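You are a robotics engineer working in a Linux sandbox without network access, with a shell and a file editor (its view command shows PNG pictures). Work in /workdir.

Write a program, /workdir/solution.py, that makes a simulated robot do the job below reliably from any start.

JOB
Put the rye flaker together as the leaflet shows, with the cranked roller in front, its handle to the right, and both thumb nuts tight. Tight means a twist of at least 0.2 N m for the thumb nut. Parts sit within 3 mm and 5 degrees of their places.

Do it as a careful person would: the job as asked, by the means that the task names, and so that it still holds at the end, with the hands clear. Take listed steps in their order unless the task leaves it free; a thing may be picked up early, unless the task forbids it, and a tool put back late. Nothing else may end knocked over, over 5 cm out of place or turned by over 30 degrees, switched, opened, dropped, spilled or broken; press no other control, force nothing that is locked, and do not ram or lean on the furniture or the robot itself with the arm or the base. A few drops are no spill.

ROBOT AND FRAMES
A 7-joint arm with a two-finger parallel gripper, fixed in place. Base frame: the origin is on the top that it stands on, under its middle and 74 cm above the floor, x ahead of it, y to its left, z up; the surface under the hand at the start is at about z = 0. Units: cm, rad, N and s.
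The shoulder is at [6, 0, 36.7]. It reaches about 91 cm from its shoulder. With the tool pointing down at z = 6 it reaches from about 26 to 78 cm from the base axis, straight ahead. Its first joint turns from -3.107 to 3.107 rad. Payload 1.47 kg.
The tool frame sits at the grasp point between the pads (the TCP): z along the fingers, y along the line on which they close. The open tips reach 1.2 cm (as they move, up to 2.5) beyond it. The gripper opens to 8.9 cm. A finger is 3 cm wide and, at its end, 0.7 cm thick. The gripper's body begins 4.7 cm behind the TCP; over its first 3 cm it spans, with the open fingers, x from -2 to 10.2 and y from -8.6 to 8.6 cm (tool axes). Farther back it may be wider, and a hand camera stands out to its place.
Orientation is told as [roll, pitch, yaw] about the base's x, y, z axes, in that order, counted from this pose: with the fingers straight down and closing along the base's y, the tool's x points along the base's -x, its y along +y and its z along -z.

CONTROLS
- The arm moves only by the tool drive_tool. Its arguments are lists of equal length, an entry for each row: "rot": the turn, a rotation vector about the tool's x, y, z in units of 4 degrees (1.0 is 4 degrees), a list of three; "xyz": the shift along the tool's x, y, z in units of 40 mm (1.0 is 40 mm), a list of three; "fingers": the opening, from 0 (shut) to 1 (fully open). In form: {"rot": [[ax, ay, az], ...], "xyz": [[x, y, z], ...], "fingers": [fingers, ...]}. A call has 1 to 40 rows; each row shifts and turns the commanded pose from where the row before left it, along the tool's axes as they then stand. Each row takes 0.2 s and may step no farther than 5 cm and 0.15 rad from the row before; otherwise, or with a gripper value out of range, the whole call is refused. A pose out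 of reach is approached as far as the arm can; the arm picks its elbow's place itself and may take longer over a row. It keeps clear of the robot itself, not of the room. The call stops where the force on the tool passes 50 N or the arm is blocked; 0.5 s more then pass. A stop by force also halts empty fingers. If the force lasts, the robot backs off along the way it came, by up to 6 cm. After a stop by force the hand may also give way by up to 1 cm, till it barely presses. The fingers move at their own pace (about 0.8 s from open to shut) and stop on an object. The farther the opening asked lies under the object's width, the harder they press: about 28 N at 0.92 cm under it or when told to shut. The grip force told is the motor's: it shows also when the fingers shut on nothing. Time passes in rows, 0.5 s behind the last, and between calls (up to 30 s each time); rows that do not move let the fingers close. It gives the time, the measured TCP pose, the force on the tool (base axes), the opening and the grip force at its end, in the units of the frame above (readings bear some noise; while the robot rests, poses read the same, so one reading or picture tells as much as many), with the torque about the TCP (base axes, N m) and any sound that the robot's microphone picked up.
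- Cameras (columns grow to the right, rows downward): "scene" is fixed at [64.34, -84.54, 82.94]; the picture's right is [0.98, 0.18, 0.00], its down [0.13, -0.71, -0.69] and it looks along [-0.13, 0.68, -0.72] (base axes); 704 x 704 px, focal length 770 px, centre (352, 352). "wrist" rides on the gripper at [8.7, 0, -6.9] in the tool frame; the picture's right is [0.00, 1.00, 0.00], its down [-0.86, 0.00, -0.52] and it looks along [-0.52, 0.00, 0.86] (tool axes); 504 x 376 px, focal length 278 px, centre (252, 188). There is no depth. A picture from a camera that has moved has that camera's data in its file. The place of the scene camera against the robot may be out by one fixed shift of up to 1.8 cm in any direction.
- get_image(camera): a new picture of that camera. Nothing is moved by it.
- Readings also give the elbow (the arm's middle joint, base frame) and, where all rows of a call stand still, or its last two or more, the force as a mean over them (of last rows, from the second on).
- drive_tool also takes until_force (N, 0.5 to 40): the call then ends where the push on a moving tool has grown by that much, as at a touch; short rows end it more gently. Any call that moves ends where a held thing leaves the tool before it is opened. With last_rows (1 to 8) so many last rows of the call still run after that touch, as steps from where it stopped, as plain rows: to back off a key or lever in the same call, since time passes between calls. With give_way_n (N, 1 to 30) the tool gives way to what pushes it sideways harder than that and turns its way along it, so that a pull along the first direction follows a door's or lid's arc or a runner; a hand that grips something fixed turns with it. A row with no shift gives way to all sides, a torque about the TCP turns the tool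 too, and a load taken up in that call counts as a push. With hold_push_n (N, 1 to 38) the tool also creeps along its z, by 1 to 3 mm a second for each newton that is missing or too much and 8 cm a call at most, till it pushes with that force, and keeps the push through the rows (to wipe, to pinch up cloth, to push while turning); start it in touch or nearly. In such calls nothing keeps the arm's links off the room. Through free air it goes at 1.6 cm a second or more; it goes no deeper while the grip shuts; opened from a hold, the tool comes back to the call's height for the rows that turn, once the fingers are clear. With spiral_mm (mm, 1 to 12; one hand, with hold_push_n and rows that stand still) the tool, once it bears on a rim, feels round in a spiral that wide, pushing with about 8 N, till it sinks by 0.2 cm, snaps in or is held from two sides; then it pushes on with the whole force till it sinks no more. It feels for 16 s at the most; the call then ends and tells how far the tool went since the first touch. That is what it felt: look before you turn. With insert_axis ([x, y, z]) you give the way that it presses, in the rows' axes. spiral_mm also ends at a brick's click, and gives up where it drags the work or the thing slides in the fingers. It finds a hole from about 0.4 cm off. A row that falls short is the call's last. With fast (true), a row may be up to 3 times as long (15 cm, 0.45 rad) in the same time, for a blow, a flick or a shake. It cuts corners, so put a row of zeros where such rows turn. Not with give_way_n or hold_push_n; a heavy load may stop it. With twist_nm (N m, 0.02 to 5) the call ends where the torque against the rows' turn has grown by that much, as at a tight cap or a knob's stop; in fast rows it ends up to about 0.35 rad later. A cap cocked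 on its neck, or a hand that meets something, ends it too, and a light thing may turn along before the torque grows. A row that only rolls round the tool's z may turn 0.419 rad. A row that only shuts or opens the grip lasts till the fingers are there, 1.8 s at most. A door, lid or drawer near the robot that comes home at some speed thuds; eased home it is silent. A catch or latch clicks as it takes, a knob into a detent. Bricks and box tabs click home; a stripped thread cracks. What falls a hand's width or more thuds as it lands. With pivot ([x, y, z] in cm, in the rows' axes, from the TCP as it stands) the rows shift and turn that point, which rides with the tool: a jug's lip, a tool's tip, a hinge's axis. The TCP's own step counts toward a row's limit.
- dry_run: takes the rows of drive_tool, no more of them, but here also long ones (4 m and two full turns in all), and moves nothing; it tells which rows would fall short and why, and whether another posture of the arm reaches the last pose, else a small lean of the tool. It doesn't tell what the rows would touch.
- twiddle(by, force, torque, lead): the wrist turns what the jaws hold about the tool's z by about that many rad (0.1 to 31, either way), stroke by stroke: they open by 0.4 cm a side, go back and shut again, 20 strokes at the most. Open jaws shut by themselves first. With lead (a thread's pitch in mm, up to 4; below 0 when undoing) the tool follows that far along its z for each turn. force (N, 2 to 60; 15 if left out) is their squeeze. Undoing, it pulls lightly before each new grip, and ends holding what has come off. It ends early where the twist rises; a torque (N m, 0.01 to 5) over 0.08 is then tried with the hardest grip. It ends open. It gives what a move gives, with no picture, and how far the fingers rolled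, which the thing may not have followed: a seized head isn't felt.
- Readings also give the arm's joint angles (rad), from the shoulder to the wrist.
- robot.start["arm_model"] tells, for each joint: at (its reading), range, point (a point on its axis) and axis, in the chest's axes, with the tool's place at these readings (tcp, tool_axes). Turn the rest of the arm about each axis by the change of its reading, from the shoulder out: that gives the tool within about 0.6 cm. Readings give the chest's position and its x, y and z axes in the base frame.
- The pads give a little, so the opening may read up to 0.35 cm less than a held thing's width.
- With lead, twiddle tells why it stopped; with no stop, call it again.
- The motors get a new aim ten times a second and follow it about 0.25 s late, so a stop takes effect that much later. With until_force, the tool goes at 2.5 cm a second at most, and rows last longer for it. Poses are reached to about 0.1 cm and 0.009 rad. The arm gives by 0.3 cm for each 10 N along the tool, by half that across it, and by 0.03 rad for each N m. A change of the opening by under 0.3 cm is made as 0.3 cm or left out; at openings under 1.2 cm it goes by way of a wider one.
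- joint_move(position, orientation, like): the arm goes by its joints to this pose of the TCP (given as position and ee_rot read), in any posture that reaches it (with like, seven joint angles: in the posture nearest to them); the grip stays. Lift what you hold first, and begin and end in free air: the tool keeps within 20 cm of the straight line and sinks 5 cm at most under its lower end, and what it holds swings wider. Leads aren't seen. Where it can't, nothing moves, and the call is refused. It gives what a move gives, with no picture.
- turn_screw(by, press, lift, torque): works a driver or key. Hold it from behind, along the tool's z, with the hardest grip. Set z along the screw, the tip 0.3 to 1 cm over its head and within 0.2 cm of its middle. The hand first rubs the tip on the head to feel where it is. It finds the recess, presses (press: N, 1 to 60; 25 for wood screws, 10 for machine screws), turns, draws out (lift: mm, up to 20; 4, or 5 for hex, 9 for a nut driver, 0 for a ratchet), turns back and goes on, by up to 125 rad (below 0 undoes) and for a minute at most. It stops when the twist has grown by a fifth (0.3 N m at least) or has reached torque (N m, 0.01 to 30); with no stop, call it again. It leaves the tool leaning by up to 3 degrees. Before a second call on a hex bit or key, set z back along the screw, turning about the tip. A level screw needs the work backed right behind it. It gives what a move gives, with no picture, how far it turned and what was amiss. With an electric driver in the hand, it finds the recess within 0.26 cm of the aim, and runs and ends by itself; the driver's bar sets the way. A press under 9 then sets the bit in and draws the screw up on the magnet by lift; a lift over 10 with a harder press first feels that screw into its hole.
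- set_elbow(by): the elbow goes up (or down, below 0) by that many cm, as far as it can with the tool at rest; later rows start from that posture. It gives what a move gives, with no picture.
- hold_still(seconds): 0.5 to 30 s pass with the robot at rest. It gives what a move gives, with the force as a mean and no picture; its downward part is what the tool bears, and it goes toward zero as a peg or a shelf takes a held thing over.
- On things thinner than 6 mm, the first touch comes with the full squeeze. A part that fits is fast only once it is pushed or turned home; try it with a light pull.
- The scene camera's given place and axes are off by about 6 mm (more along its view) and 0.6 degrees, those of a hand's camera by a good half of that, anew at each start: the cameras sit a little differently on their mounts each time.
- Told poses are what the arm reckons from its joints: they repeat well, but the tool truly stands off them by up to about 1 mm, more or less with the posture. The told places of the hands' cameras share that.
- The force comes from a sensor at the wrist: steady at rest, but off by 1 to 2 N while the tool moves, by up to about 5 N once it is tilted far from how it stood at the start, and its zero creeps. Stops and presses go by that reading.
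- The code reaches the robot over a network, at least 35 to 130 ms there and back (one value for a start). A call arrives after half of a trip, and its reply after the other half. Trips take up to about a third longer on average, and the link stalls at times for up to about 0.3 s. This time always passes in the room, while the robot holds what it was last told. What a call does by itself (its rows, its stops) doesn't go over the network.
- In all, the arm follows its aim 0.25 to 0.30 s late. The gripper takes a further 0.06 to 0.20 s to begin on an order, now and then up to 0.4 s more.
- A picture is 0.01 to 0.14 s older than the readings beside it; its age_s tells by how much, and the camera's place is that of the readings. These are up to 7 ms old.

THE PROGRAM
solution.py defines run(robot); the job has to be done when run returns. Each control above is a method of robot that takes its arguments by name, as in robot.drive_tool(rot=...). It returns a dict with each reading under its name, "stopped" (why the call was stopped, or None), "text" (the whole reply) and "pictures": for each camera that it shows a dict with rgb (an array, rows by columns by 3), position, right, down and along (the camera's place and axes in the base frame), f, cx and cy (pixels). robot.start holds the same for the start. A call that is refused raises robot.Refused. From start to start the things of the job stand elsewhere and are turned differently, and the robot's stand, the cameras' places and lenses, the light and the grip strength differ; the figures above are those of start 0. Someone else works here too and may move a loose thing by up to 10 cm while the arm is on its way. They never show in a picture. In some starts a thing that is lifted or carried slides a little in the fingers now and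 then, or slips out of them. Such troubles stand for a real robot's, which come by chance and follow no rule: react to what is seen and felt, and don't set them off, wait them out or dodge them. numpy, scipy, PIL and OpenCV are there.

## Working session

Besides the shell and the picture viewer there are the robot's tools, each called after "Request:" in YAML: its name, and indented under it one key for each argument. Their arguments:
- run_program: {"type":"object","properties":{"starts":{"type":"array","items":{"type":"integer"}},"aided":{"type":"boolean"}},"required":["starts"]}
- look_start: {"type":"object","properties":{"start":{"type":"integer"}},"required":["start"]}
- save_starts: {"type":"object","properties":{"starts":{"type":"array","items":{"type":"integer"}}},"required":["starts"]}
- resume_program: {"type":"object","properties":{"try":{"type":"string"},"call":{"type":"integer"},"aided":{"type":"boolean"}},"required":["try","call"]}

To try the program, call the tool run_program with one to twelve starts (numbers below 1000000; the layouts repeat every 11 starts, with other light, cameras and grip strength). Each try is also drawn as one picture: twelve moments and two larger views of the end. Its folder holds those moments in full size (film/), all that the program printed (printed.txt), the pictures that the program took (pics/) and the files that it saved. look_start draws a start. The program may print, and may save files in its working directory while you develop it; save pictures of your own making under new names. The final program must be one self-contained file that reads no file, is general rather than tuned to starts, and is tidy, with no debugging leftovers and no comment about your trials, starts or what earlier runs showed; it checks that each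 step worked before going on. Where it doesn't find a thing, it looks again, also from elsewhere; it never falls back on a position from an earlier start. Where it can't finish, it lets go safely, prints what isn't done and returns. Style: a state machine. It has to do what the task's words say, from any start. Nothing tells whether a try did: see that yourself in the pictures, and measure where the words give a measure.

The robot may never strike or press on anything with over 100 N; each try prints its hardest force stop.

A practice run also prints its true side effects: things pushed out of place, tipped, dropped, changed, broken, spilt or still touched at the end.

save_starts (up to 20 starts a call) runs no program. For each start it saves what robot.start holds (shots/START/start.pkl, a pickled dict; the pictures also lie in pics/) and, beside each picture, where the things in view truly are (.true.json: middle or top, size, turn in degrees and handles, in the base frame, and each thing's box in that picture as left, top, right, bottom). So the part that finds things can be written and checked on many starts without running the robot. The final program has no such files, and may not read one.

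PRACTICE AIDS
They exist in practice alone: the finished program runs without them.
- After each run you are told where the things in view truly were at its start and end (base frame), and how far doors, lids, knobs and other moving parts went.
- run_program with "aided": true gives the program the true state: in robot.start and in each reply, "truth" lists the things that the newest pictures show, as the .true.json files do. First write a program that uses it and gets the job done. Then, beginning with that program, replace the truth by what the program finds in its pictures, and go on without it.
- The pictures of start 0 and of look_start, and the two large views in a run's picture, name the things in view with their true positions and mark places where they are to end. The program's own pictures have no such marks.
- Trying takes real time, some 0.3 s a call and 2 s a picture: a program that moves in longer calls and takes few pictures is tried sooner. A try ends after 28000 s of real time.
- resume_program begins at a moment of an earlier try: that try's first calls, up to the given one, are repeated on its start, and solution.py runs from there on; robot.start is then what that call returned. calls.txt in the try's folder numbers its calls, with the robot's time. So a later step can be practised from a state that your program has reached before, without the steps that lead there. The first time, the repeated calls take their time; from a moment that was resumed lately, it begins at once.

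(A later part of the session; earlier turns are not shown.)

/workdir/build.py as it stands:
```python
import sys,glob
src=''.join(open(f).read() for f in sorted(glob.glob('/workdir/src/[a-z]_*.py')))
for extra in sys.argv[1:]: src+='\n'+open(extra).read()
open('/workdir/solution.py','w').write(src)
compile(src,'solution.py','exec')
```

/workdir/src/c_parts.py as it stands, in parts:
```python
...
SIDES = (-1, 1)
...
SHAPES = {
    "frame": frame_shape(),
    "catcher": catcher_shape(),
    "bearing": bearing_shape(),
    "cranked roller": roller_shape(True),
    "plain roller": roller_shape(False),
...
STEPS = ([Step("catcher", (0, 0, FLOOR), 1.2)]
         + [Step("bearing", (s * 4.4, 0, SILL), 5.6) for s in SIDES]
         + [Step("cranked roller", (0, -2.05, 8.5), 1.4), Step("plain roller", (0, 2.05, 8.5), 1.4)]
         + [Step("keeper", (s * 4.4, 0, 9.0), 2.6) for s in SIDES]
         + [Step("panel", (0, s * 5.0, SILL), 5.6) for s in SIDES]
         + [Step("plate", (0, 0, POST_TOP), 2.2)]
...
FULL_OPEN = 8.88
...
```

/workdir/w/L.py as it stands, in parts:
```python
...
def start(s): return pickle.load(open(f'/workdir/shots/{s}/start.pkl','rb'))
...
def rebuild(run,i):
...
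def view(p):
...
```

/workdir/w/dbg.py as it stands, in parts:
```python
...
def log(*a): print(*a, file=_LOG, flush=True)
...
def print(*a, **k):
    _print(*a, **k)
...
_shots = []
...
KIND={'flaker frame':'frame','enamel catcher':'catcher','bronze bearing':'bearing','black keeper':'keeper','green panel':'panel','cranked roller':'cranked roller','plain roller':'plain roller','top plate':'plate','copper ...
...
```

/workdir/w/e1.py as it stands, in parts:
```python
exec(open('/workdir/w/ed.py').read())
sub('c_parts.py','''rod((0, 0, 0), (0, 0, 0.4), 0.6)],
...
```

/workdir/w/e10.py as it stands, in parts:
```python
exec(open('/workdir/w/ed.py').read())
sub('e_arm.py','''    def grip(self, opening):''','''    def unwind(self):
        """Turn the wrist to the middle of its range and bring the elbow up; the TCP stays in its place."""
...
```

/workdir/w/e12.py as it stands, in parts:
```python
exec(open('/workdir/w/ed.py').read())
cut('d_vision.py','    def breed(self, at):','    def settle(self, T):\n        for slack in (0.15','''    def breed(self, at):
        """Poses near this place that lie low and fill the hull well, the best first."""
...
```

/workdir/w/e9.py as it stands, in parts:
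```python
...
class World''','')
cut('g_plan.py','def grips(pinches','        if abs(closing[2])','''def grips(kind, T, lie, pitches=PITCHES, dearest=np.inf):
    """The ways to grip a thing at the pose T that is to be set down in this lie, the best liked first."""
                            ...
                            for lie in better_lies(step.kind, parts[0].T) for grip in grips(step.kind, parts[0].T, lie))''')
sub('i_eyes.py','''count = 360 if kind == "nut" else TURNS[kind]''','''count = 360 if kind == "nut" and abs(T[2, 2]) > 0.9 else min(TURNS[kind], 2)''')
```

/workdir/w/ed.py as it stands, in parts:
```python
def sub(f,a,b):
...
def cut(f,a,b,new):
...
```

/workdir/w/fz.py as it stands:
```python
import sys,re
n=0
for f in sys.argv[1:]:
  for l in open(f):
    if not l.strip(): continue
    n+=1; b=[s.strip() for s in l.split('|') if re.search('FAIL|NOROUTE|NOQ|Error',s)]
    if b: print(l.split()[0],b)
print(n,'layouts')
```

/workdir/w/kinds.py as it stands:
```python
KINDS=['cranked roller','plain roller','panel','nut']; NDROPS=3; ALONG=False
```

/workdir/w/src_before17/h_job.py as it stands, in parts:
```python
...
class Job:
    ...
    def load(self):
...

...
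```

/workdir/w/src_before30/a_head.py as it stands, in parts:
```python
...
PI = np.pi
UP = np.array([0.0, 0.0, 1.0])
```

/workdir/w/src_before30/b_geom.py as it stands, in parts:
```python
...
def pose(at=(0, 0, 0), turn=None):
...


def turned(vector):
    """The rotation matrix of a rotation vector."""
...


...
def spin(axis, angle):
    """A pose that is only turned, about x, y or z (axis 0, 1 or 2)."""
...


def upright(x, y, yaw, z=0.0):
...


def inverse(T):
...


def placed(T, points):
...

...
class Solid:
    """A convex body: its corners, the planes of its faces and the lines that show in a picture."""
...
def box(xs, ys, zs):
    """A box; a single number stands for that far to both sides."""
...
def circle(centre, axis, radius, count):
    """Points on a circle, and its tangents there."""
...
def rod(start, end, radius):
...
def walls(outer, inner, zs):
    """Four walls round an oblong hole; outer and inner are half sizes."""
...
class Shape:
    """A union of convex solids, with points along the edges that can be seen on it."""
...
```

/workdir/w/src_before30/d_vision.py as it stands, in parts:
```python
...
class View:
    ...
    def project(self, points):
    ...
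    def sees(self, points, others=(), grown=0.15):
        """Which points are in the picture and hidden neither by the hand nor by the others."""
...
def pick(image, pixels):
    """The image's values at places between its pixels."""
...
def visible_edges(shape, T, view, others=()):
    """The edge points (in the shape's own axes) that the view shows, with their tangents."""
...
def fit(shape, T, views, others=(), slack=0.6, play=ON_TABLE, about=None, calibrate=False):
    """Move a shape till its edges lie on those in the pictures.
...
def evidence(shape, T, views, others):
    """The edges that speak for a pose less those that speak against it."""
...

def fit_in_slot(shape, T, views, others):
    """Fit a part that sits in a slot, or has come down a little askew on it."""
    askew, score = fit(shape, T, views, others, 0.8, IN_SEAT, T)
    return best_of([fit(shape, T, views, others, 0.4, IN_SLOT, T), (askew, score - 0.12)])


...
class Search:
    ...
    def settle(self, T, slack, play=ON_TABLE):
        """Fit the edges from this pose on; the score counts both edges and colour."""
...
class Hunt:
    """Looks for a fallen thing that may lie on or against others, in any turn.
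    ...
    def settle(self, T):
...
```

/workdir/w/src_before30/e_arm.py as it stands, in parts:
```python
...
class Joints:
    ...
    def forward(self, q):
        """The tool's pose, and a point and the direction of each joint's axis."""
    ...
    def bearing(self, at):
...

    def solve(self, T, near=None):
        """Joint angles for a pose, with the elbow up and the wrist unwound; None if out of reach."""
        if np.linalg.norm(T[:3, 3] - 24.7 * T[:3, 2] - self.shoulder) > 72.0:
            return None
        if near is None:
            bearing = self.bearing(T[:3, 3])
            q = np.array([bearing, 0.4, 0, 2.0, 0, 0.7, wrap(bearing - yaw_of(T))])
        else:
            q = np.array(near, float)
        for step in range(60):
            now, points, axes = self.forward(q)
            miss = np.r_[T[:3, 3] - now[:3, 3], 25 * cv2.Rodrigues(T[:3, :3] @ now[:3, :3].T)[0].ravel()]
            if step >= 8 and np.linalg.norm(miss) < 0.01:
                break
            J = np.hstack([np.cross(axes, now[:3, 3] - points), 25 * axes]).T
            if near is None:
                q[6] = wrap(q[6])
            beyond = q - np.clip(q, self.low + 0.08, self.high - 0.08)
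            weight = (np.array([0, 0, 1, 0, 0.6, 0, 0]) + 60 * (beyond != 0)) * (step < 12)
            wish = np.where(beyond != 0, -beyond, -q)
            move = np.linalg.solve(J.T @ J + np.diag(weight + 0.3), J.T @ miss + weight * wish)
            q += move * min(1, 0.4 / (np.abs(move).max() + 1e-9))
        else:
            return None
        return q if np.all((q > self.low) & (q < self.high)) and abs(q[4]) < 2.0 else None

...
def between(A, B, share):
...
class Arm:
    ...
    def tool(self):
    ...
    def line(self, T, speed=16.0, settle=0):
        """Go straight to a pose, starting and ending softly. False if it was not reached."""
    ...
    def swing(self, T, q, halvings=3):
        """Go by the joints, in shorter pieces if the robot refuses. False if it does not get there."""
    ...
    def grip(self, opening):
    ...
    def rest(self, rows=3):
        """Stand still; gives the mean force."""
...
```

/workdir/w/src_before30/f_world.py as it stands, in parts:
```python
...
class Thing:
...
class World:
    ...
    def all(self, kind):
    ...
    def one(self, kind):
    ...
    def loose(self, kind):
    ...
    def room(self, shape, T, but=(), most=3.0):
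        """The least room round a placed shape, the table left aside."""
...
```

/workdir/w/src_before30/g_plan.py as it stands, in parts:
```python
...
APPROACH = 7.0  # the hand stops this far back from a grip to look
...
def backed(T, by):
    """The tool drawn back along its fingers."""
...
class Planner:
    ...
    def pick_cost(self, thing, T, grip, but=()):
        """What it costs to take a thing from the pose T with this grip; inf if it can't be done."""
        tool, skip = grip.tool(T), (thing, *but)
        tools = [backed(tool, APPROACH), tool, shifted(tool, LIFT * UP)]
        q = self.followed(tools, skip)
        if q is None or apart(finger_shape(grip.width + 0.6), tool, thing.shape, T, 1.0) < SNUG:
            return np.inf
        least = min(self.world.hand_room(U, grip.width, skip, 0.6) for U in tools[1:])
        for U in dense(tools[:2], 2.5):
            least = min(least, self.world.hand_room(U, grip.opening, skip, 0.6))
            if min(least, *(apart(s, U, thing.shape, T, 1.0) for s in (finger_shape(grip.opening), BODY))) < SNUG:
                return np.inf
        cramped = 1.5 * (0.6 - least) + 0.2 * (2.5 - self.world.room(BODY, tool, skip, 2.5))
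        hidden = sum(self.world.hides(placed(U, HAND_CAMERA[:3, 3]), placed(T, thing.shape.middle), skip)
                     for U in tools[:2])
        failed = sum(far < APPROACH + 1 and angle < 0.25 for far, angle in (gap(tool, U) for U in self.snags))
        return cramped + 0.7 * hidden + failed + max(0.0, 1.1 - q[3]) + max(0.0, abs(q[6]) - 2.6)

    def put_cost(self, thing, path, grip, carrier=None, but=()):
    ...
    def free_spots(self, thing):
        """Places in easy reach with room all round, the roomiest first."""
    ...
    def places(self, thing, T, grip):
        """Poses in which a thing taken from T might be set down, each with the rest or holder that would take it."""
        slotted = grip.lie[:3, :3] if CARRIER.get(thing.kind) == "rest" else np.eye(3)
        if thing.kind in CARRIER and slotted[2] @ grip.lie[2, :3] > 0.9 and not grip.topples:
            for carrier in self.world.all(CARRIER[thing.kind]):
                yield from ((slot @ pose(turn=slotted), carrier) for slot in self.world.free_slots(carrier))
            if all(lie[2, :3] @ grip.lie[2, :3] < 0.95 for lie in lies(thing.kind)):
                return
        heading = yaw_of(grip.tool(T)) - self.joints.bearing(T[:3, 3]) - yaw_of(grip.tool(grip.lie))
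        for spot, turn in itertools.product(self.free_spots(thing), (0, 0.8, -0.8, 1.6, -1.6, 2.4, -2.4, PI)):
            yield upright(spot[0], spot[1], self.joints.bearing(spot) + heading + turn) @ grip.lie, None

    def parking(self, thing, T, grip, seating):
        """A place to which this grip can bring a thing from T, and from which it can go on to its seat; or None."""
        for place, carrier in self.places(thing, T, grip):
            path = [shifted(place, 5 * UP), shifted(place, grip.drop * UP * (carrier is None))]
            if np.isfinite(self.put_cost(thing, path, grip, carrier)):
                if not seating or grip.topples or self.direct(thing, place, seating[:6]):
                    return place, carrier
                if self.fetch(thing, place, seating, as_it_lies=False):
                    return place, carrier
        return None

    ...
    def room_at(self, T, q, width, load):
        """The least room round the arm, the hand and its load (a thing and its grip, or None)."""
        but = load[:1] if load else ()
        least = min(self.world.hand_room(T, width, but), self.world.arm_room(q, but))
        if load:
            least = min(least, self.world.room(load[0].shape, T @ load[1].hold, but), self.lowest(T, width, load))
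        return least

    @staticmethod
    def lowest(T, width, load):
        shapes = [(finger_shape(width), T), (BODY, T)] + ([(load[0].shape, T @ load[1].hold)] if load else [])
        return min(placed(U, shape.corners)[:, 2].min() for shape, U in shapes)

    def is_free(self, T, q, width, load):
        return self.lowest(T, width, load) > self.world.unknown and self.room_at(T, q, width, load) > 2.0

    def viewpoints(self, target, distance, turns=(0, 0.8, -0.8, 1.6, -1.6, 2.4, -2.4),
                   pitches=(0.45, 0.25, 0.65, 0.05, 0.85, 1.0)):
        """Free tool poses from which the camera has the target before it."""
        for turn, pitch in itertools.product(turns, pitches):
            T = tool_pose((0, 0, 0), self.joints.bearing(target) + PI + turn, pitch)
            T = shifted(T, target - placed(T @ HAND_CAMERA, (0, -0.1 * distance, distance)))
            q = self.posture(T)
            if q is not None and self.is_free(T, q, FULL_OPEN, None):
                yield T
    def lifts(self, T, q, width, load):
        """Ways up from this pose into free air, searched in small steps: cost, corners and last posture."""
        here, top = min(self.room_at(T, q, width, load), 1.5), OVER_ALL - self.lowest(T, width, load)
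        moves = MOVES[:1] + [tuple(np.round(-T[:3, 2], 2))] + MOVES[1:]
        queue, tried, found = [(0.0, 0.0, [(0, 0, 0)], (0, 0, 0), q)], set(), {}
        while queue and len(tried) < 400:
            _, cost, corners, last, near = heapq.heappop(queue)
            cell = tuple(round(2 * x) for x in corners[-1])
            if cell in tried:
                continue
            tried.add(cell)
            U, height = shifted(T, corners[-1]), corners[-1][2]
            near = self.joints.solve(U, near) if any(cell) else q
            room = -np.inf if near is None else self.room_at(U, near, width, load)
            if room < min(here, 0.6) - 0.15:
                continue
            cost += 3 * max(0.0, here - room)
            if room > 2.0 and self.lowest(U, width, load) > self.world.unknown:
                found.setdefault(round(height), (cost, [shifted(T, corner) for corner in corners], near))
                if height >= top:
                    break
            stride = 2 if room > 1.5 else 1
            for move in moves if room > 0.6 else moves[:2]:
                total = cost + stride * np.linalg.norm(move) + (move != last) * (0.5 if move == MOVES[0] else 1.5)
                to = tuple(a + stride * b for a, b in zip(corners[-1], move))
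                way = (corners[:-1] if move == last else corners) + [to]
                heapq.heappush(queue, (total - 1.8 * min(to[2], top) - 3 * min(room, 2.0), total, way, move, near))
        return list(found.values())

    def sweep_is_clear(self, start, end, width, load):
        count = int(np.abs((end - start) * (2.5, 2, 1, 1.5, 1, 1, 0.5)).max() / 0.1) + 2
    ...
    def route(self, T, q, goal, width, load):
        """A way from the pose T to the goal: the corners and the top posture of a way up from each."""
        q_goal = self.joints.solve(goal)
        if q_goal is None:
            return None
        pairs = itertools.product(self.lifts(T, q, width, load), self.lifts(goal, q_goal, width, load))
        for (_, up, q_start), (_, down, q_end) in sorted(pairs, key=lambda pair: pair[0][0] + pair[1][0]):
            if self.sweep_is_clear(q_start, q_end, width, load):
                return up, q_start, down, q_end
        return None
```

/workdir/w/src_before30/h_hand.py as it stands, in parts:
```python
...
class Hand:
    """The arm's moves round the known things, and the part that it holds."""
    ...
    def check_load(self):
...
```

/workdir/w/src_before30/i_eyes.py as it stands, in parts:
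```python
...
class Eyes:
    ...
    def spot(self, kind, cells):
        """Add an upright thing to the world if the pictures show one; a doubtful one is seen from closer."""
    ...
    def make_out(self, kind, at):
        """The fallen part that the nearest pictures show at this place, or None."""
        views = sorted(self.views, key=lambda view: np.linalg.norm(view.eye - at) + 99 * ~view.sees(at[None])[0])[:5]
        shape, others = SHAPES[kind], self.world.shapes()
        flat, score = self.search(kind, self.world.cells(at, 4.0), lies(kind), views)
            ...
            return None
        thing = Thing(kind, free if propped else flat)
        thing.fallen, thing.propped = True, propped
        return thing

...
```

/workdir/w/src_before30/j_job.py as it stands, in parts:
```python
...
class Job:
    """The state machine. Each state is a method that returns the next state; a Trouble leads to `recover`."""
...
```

```bash
cd /workdir && cat > w/e2.py <<'EOF'
exec(open('/workdir/w/ed.py').read())
sub('e_arm.py','''    def solve(self, T, near=None):''','''    def inward(self, T):
        """How far the fingers lean toward the arm's own foot, which twists the elbow aside."""
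        return max(0.0, -placed(spin(2, -self.bearing(T[:3, 3])), T[:3, 2])[0])

    def solve(self, T, near=None):''')
sub('g_plan.py','''        return cramped + 0.7 * hidden + failed + max(0.0, 1.1 - q[3]) + max(0.0, abs(q[6]) - 2.6)
''','''        strain = 2 * self.joints.inward(tool) + max(0.0, 1.1 - q[3]) + max(0.0, abs(q[6]) - 2.6)
        return cramped + 0.7 * hidden + failed + strain
''')
sub('g_plan.py','''        for spot, turn in itertools.product(self.free_spots(thing), (0, 0.8, -0.8, 1.6, -1.6, 2.4, -2.4, PI)):
            yield upright(spot[0], spot[1], self.joints.bearing(spot) + heading + turn) @ grip.lie, None
''','''        for spot in self.free_spots(thing):
            poses = [upright(spot[0], spot[1], self.joints.bearing(spot) + heading + turn) @ grip.lie
                     for turn in (0, 0.8, -0.8, 1.6, -1.6, 2.4, -2.4, PI)]
            yield from ((U, None) for U in sorted(poses, key=lambda U: self.joints.inward(grip.tool(U)) > 0.2))
''')
sub('g_plan.py','''        return list(found.values())

''','''        ways = list(found.values())
        return ways + [way for way in (self.levelled(*way, width, load) for way in ways[::2]) if way]

    def levelled(self, cost, corners, q, width, load):
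        """A way up that goes on to turn a slanted tool straight down; None if it is not slanted or has no room."""
        T = corners[-1]
        if T[2, 2] < -0.95:
            return None
        axis = np.cross(UP, T[:3, 2])
        level = pose(T[:3, 3], turned(axis / np.linalg.norm(axis) * np.arccos(-T[2, 2])) @ T[:3, :3])
        for share in (0.25, 0.5, 0.75, 1.0):
            q = self.joints.solve(between(T, level, share), q)
            if q is None or not self.is_free(between(T, level, share), q, width, load):
                return None
        return cost + 8.0, corners + [level], q

''')
sub('g_plan.py','''        for (_, up, q_start), (_, down, q_end) in sorted(pairs, key=lambda pair: pair[0][0] + pair[1][0]):
''','''        pairs = sorted(pairs, key=lambda pair: sum(cost + 10 * max(0.0, abs(q[2]) - 0.5) for cost, _, q in pair))
        for (_, up, q_start), (_, down, q_end) in pairs:
''')
EOF
python3 w/e2.py && timeout 500 python3 w/t56.py 14 31 77 107 158
```

```text
 14 (park bear p0 w1.6) (park bear p52 w7.9) bend3,2 bend2,3 (park bear p52 w7.9) bear p0 w1.6 15s | 
 31 (park pane p20 w7.9) bend3,3 (park pane p52 w7.9) pane p0 w0.4 6s | 
 77 (park catc p52 w0.2) 
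  from [ 29.   -18.51   5.45] [-0.61  0.5  -0.62] [-1.09  0.8   0.42  1.99 -0.27  1.35 -2.91] 
  to [31.33 30.31  8.62] [ 0.42  0.45 -0.79] [ 1.2   0.6  -0.29  2.85 -0.05 -0.94 -2.9 ]
  top [ 29.   -18.51  32.45] [-2.67  1.05  2.28  2.53 -0.72  1.49 -2.43] [29.33 28.31 20.62] [ 1.92  1.18 -1.63  2.16 -1.93 -1.41 -1.04]
  low [28, 19, 7, -5, -14, -17, -12, 0, 16] [3, 3, 1, -5, -14, -17, -12, 0, 3]
NOROUTE[True False lifts 17 13] catc p0 w5.6 y-11.9,-6.0 11s | 
 107 (park bear p0 w7.9) (park bear p30 w7.9) bend2,3 bend3,2 bear p0 w1.6 7s | 
 158 (park keep p30 w7.9) bend2,3 bend3,2 keep p0 w1.6 3s | 
```

```bash
cd /workdir && python3 - <<'EOF'
exec(open('/workdir/w/L.py').read())
print(np.array(start(1000)['arm_model']['range']))
EOF
cat > w/e3.py <<'EOF'
exec(open('/workdir/w/ed.py').read())
cut('e_arm.py','    def inward(self, T):','    def solve(self, T, near=None):','''    @staticmethod
    def strain(q):
        """How far a posture is stretched, folded or twisted beyond what is easy."""
        if q is None:
            return np.inf
        excess = (1.1 - q[3], 3 * (q[3] - 2.6), abs(q[2]) - 0.3, q[5] - 1.2, abs(q[6]) - 2.6)
        return np.maximum(excess, 0).sum()

''')
sub('g_plan.py','''        strain = 2 * self.joints.inward(tool) + max(0.0, 1.1 - q[3]) + max(0.0, abs(q[6]) - 2.6)
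        return cramped + 0.7 * hidden + failed + strain
''','''        return cramped + 0.7 * hidden + failed + self.joints.strain(q)
''')
cut('g_plan.py','''        for spot in self.free_spots(thing):
            poses''','''    def parking(''','''        poses = [upright(spot[0], spot[1], self.joints.bearing(spot) + heading + turn) @ grip.lie
                 for spot in self.free_spots(thing) for turn in (0, 0.8, -0.8, 1.6, -1.6, 2.4, -2.4, PI)]
        poses.sort(key=lambda U: max(self.joints.strain(self.joints.solve(backed(grip.tool(U), APPROACH))), 0.2))
        yield from ((U, None) for U in poses)

''')
sub('g_plan.py','''sum(cost + 10 * max(0.0, abs(q[2]) - 0.5) for cost, _, q in pair))''','''sum(cost + 5 * self.joints.strain(q) for cost, _, q in pair))''')
sub('g_plan.py','''            q = self.joints.solve(between(T, level, share), q)
''','''            q = self.joints.solve(between(T, level, share), q if share < 1 else None)
''')
EOF
python3 w/e3.py && timeout 500 python3 w/t56.py 14 31 77 107 158
```

```text
[[-3.05  3.05]
 [-2.02  2.06]
 [-3.05  3.05]
 [-0.05  3.16]
 [-3.05  3.05]
 [-1.66  3.11]
 [-3.05  3.05]]

 14 (park bear p0 w1.6) bend1,3 (park bear p52 w7.9) bend3,2 (park bear p52 w7.9) bend3,2 bear p0 w1.6 18s | 
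 31 (park pane p20 w7.9) bend3,2 bend2,3 (park pane p52 w7.9) pane p0 w0.4 8s | 
 77 (park catc p52 w0.2) bend3,3 catc p0 w5.6 y-11.9,-6.0 11s | 
 107 (park bear p0 w7.9) (park bear p30 w7.9) bear p0 w1.6 8s | 
 158 (park keep p30 w7.9) keep p0 w1.6 3s | 
```

```bash
cd /workdir && cat > w/t57.py <<'EOF'
exec(open('/workdir/w/L.py').read())
def contrast(T,views,x0,x1):
    rim, inside = (placed(T, [(s * x, y, 3.4) for s in SIDES for y in range(-4, 5)]) for x in (x0, x1))
    L=[(pick(v.tones, v.project(rim)) - pick(v.tones, v.project(inside)))[v.sees(rim)].ravel() for v in views]
    return np.median(np.concatenate(L))
for run in ['027_start36','027_start37','027_start38','027_start39','027_start40','027_start43','030_start41','030_start42','030_start44','030_start45','030_start46','030_start47']:
    sh=load(run+'/'); i=next(i for i,p in enumerate(sh) if p['state']=='reach'); T=[T for k,T in sh[i]['things'] if k=='catcher'][0]
    vs=[]
    for p in sh[:i]:
        p=dict(p,mount=sh[i]['mount']); v=view(p)
        if v.sees(placed(T,[(0,0,2)]))[0]: vs.append(v)
    print(run,len(vs),['%.3f'%contrast(T,vs,*x) for x in ((2.68,2.1),(2.6,2.0),(2.55,1.9),(2.0,1.4))])
sh,J,W,P=rebuild('030_start45',26)
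views=[view(sh[i]) for i in (22,23,24,25,26)]
T=[T for k,T in sh[27]['things'] if k=='catcher'][0]@pose((0,0,3.4))@spin(1,PI)
print(['%.3f'%contrast(T,views,*x) for x in ((2.68,2.1),(2.6,2.0),(2.55,1.9),(2.0,1.4))])
EOF
python3 w/t57.py
```

```text
027_start36 4 ['0.053', '0.065', '0.057', '0.002']
027_start37 4 ['0.078', '0.094', '0.092', '0.048']
027_start38 6 ['0.112', '0.123', '0.108', '0.015']
027_start39 4 ['0.117', '0.149', '0.132', '0.042']
027_start40 8 ['0.129', '0.132', '0.123', '0.032']
027_start43 4 ['0.085', '0.107', '0.105', '0.041']
030_start41 5 ['0.095', '0.102', '0.090', '0.001']
030_start42 9 ['0.076', '0.100', '0.100', '0.022']
030_start44 7 ['0.113', '0.149', '0.132', '0.017']
030_start45 5 ['0.060', '0.077', '0.074', '0.034']
030_start46 8 ['0.111', '0.106', '0.088', '0.022']
030_start47 10 ['0.044', '0.073', '0.077', '0.013']
['-0.028', '-0.033', '-0.007', '0.002']
```

```bash
cd /workdir && cat >> w/t57.py <<'EOF'
print(T)
S=SHAPES['catcher']; H=Hunt('catcher',views,W.things)
U,s=H.settle(T); print(U,s,['%.3f'%contrast(U,views,*x) for x in ((2.68,2.1),(2.6,2.0),(2.55,1.9),(2.0,1.4))],evidence(S,U,views,H.others))
ims=[]
for X in (T@pose((0,0,3.4))@spin(1,PI),T,U):
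  row=[]
  for v in views[1:]:
    at=placed(X,S.middle); c=v.project(at); r=v.f*8/np.linalg.norm(v.eye-at)
    M=np.array([[160/r,0,160-c[0]*160/r],[0,160/r,160-c[1]*160/r]]); im=cv2.warpAffine(np.ascontiguousarray(v.rgb[:,:,::-1]),M,(320,320),flags=cv2.INTER_CUBIC)
    for p in v.project(placed(X,visible_edges(S,X,v,H.others)[0]))@M[:,:2].T+M[:,2]: cv2.circle(im,(int(p[0]*8),int(p[1]*8)),8,(255,0,255),-1,cv2.LINE_AA,3)
    row.append(im)
  ims.append(np.hstack(row))
cv2.imwrite('w/a.png',np.vstack(ims))
EOF
python3 w/t57.py | tail -9
```

```text
['-0.028', '-0.033', '-0.007', '0.002']
[[ -0.02  -0.99   0.16  57.36]
 [  1.    -0.03  -0.05 -16.1 ]
 [  0.06   0.16   0.99   1.07]
 [  0.     0.     0.     1.  ]]
[[  0.01  -0.98   0.21  57.48]
 [  0.99  -0.02  -0.1  -15.85]
 [  0.1    0.21   0.97   1.39]
 [  0.     0.     0.     1.  ]] 0.7312671981725349 ['-0.045', '-0.007', '0.004', '0.001'] 212.37675746791547
```

View /workdir/w/a.png

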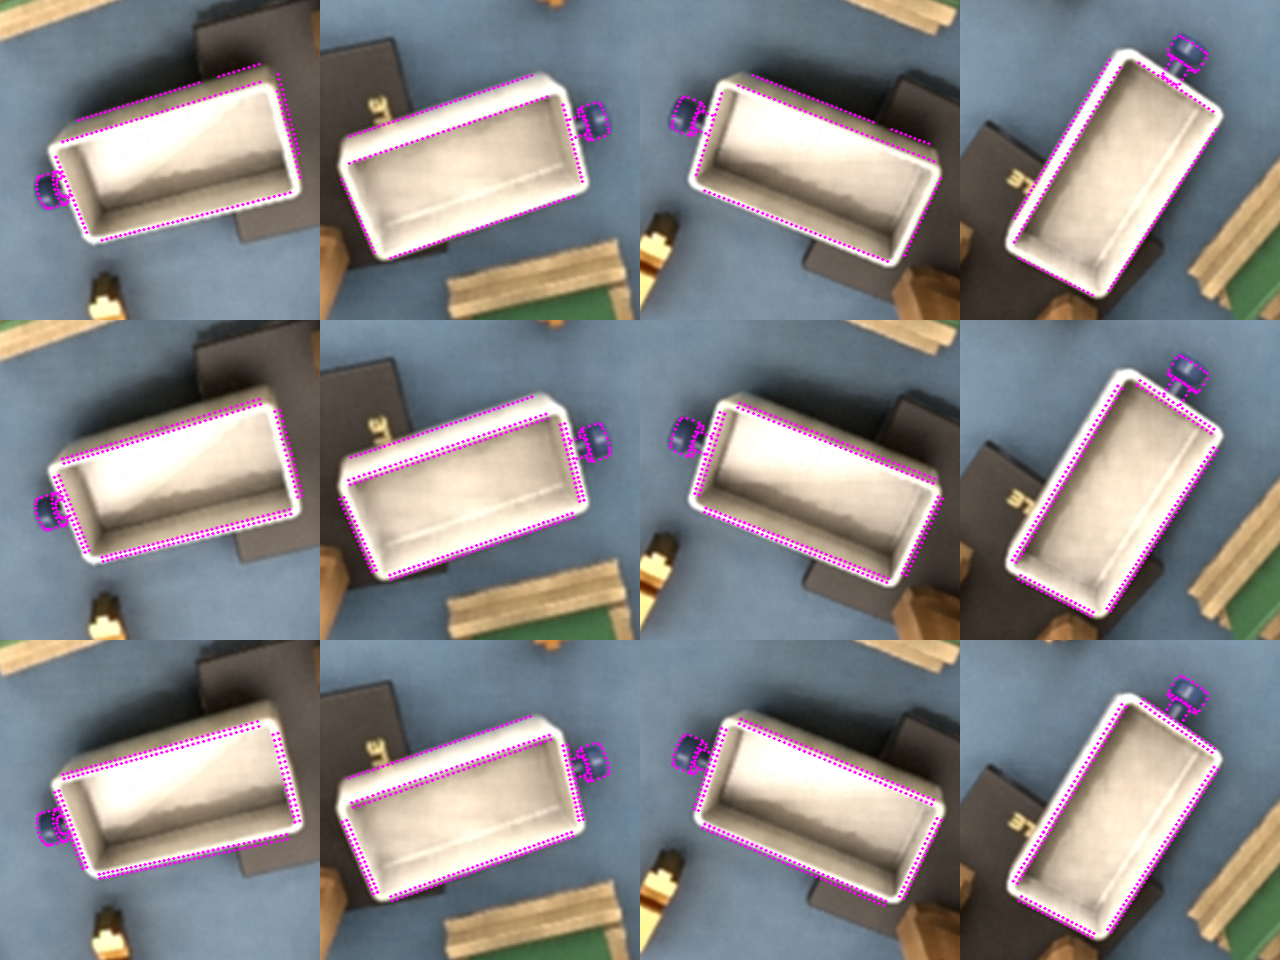

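```bash
cd /workdir && cat > w/t58.py <<'EOF'
exec(open('/workdir/w/L.py').read())
def cat(r,out):
    x,y,z=out-r,out+2.7-r,3.4-r
    sides = [((s * x, -4.9), (s * x, 4.9)) for s in SIDES] + [((-2.2, s * y), (2.2, s * y)) for s in SIDES]
    feet = [((s * 2.69, -4.9), (s * 2.69, 4.9)) for s in SIDES] + [((-2.2, s * 5.39), (2.2, s * 5.39)) for s in SIDES]
    soft = [rod((*a, z), (*b, z), r) for a, b in sides] + walls((out-.02, out+2.68), (out-2*r+.02, out+2.72-2*r), (0.3, z))
    foot = Solid(box(2.69, 5.39, (0, 0.3)).corners, [np.array([(*a, 0), (*b, 0)]) for a, b in feet])
    knob = [rod((0, -5.5, 1.8), (0, -6.5, 1.8), 0.47), rod((0, -6.5, 1.8), (0, -7.45, 1.8), 0.87)]
    return Shape([Solid(solid.corners, tube=solid.tube) for solid in soft] + [foot] + knob)
C=[]
for run in ['027_start36','027_start37','027_start38','027_start39','027_start40','027_start43','030_start41','030_start42','030_start44','030_start45','030_start46','030_start47']:
    sh=load(run+'/'); i=next(i for i,p in enumerate(sh) if p['state']=='reach'); T=[T for k,T in sh[i+1]['things'] if k=='catcher'][0]
    vs=[v for v in (view(dict(p,mount=sh[i]['mount'])) for p in sh[:i]) if v.sees(placed(T,[(0,0,2)]))[0]]
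    C.append((T,vs[:4],[view(sh[i])],[view(sh[i+1])]))
for r in (0.11,0.13,0.15,0.18):
  for out in (2.8,2.85):
    S=cat(r,out); print(r,out,[np.mean([fit(S,c[0],c[k],slack=0.3)[1] for c in C]).round(3) for k in (1,2,3)],'flipped',[np.mean([fit(S,c[0]@pose((0,0,3.4))@spin(1,PI),c[k],slack=0.3)[1] for c in C]).round(3) for k in (1,2,3)],flush=True)
EOF
python3 w/t58.py | sed 's/np.float64//g'
```

```text
0.11 2.8 [(0.688), (0.719), (0.629)] flipped [(0.728), (0.611), (0.619)]
0.11 2.85 [(0.673), (0.637), (0.615)] flipped [(0.726), (0.63), (0.609)]
0.13 2.8 [(0.703), (0.697), (0.587)] flipped [(0.728), (0.609), (0.618)]
0.13 2.85 [(0.68), (0.713), (0.62)] flipped [(0.726), (0.628), (0.61)]
0.15 2.8 [(0.728), (0.632), (0.548)] flipped [(0.728), (0.608), (0.617)]
0.15 2.85 [(0.709), (0.72), (0.603)] flipped [(0.727), (0.628), (0.609)]
0.18 2.8 [(0.735), (0.56), (0.498)] flipped [(0.729), (0.609), (0.615)]
0.18 2.85 [(0.742), (0.633), (0.559)] flipped [(0.727), (0.625), (0.617)]
```

```bash
cd /workdir && cat > w/e4.py <<'EOF'
exec(open('/workdir/w/ed.py').read())
sub('d_vision.py','''def fit_in_slot(''','''def rim_up(T, views):
    """The catcher's outline is much the same upside down: its pose is turned over if its light rim shows on top."""
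    over = T @ pose((0, 0, 3.4)) @ spin(1, PI)
    across = placed(over, [[(s * x, y, 3.4) for x in np.linspace(2.0, 3.0, 9)] for s in SIDES for y in range(-4, 5)])
    tones = np.vstack([pick(view.tones, view.project(across)).mean(2) for view in views])
    return over if T[2, 2] < -0.7 and np.median(tones.max(1) - tones[:, 0]) > 0.04 else T


def fit_in_slot(''')
sub('i_eyes.py','''        thing = Thing(kind, free if propped else flat)
''','''        T = free if propped else flat
        thing = Thing(kind, rim_up(T, views) if kind == "catcher" else T)
''')
EOF
python3 w/e4.py; cat > w/t59.py <<'EOF'
exec(open('/workdir/w/L.py').read())
def contrast(over,views,a=2.0,b=3.0,z=3.4):
    across = placed(over, [[(s * x, y, z) for x in np.linspace(a, b, 9)] for s in SIDES for y in range(-4, 5)])
    tones = np.vstack([pick(view.tones, view.project(across)).mean(2) for view in views])
    return np.median(tones.max(1) - tones[:, 0])
for run in ['027_start36','027_start37','027_start38','030_start41','030_start42','030_start45','030_start47']:
    sh=load(run+'/'); i=next(i for i,p in enumerate(sh) if p['state']=='reach'); T,U=([T for k,T in sh[i]['things'] if k==kk][0] for kk in('catcher','plate'))
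    vs=[view(dict(p,mount=sh[i]['mount'])) for p in sh[:i]]
    print(run,'%.3f'%contrast(T,[v for v in vs if v.sees(placed(T,[(0,0,2)]))[0]]),'plain edge %.3f'%contrast(U,[v for v in vs if v.sees(placed(U,[(0,0,2)]))[0]],4.6,5.6,.8))
sh,J,W,P=rebuild('030_start45',26)
views=[view(sh[i]) for i in (22,23,24,25,26)]
T=[T for k,T in sh[27]['things'] if k=='catcher'][0]
print(contrast(T@pose((0,0,3.4))@spin(1,PI),views),rim_up(T,views)[2,2])
EOF
python3 w/t59.py
```

```text
027_start36 0.123 plain edge 0.002
027_start37 0.113 plain edge 0.001
027_start38 0.146 plain edge 0.002
030_start41 0.105 plain edge 0.002
030_start42 0.144 plain edge 0.008
030_start45 0.100 plain edge 0.000
030_start47 0.126 plain edge 0.004
0.10954046 0.9861341875499574
```

```bash
cd /workdir && cat > w/drops.py <<'EOF'


# dev harness: the whole job, with some parts let fall on their way
import random
_H = {}
def _setup(hand):
    rng = random.Random(str(hand.robot.start['position']) + str(SEED)); _H['rng'] = rng
    _H['left'] = {STEPS[k]: 1 + (rng.random() < 0.25) for k in rng.sample(range(13), COUNT)}
    log('!! plan', [(s.kind, n) for s, n in _H['left'].items()])
_travel = Hand.travel
def travel(self, goal, detour=True):
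    if not _H: _setup(self)
    arm, rng, step = self.arm, _H['rng'], self.robot.job.step
    if self.load and _H['left'].get(step) and (r := self.planner.route(arm.aim, arm.q, goal, arm.width, self.load)):
        _H['left'][step] -= 1
        for T in r[0]: self.line(T)
        share = rng.choice([0, 0, 0, rng.random(), rng.random(), rng.uniform(0.8, 1)])
        if share:
            for q in np.linspace(r[1], r[1] + share * (r[3] - r[1]), 3)[1:]: arm.swing(arm.joints.forward(q)[0], q)
        self.check_load(); keep = arm.opening
        log('!! drop', self.load[0].kind, 'share %.2f' % share, arm.aim[:3, 3], 'from frame', placed(inverse(self.world.one('frame').T), arm.aim[:3, 3]))
        arm.grip(min(arm.width + 0.6, FULL_OPEN)); arm.rest(2); arm.grip(keep); arm.rest(2); self.check_load()
        log('!! did not fall')
    return _travel(self, goal, detour)
Hand.travel = travel
_choose = Job.choose
def choose(self):
    if _H and all(s in self.world.seated for s in _H['left']): print('all dropped parts seated'); return None
    return _choose(self)
Job.choose = choose
_take = Job.take
def take(self):
    if self.thing.fallen: log('!! take', self.thing.kind, 'w %.1f cost %.1f topples %s propped %s park %s' % (self.grip.width, self.grip.cost, self.grip.topples, self.thing.propped, self.parking))
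    return _take(self)
Job.take = take
_find = Job.find
def find(self):
    n = len(_shots); r = _find(self)
    if self.step:
        seen = {}
        for p in _shots[n:]:
            for t in p['truth'] or []:
                if KIND.get(t['name']) == self.step.kind: seen[tuple(t['centre'])] = (t['yaw'], t['tilt'])
        log('!! truth', n, len(_shots), seen, 'known', [(t.middle, round(np.degrees(np.arccos(np.clip(t.T[2, 2], -1, 1))))) for t in self.world.loose(self.step.kind)])
    return r
Job.find = find
EOF
echo "SEED=1; COUNT=5" > w/kinds.py
(timeout 280 python3 w/t9.py 0 1 2 3 4 5 > w/d1.txt 2>&1 &); timeout 280 python3 w/t9.py 6 7 8 9 10 > w/d2.txt 2>&1; sleep 20; python3 w/fz.py w/d1.txt w/d2.txt; grep -o "bend[0-9,]*\|detour\|(park [a-z]*" w/d1.txt w/d2.txt | sort | uniq -c; python3 build.py w/dbg.py w/kinds.py w/drops.py; awk 'length>120' src/*.py
```

```text
11 layouts
      1 w/d1.txt:(park bear
      3 w/d1.txt:(park catc
      1 w/d1.txt:(park hopp
      2 w/d1.txt:(park keep
      1 w/d1.txt:(park nut
      1 w/d1.txt:bend2,3
      2 w/d1.txt:bend3,2
      1 w/d1.txt:bend4,2
      2 w/d1.txt:detour
      1 w/d2.txt:(park bear
      4 w/d2.txt:(park catc
      1 w/d2.txt:(park hopp
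      3 w/d2.txt:(park nut
      1 w/d2.txt:bend1,3
      2 w/d2.txt:bend3,2
      1 w/d2.txt:bend3,3
      1 w/d2.txt:bend4,2
      1 w/d2.txt:bend6,2
      1 w/d2.txt:detour
```

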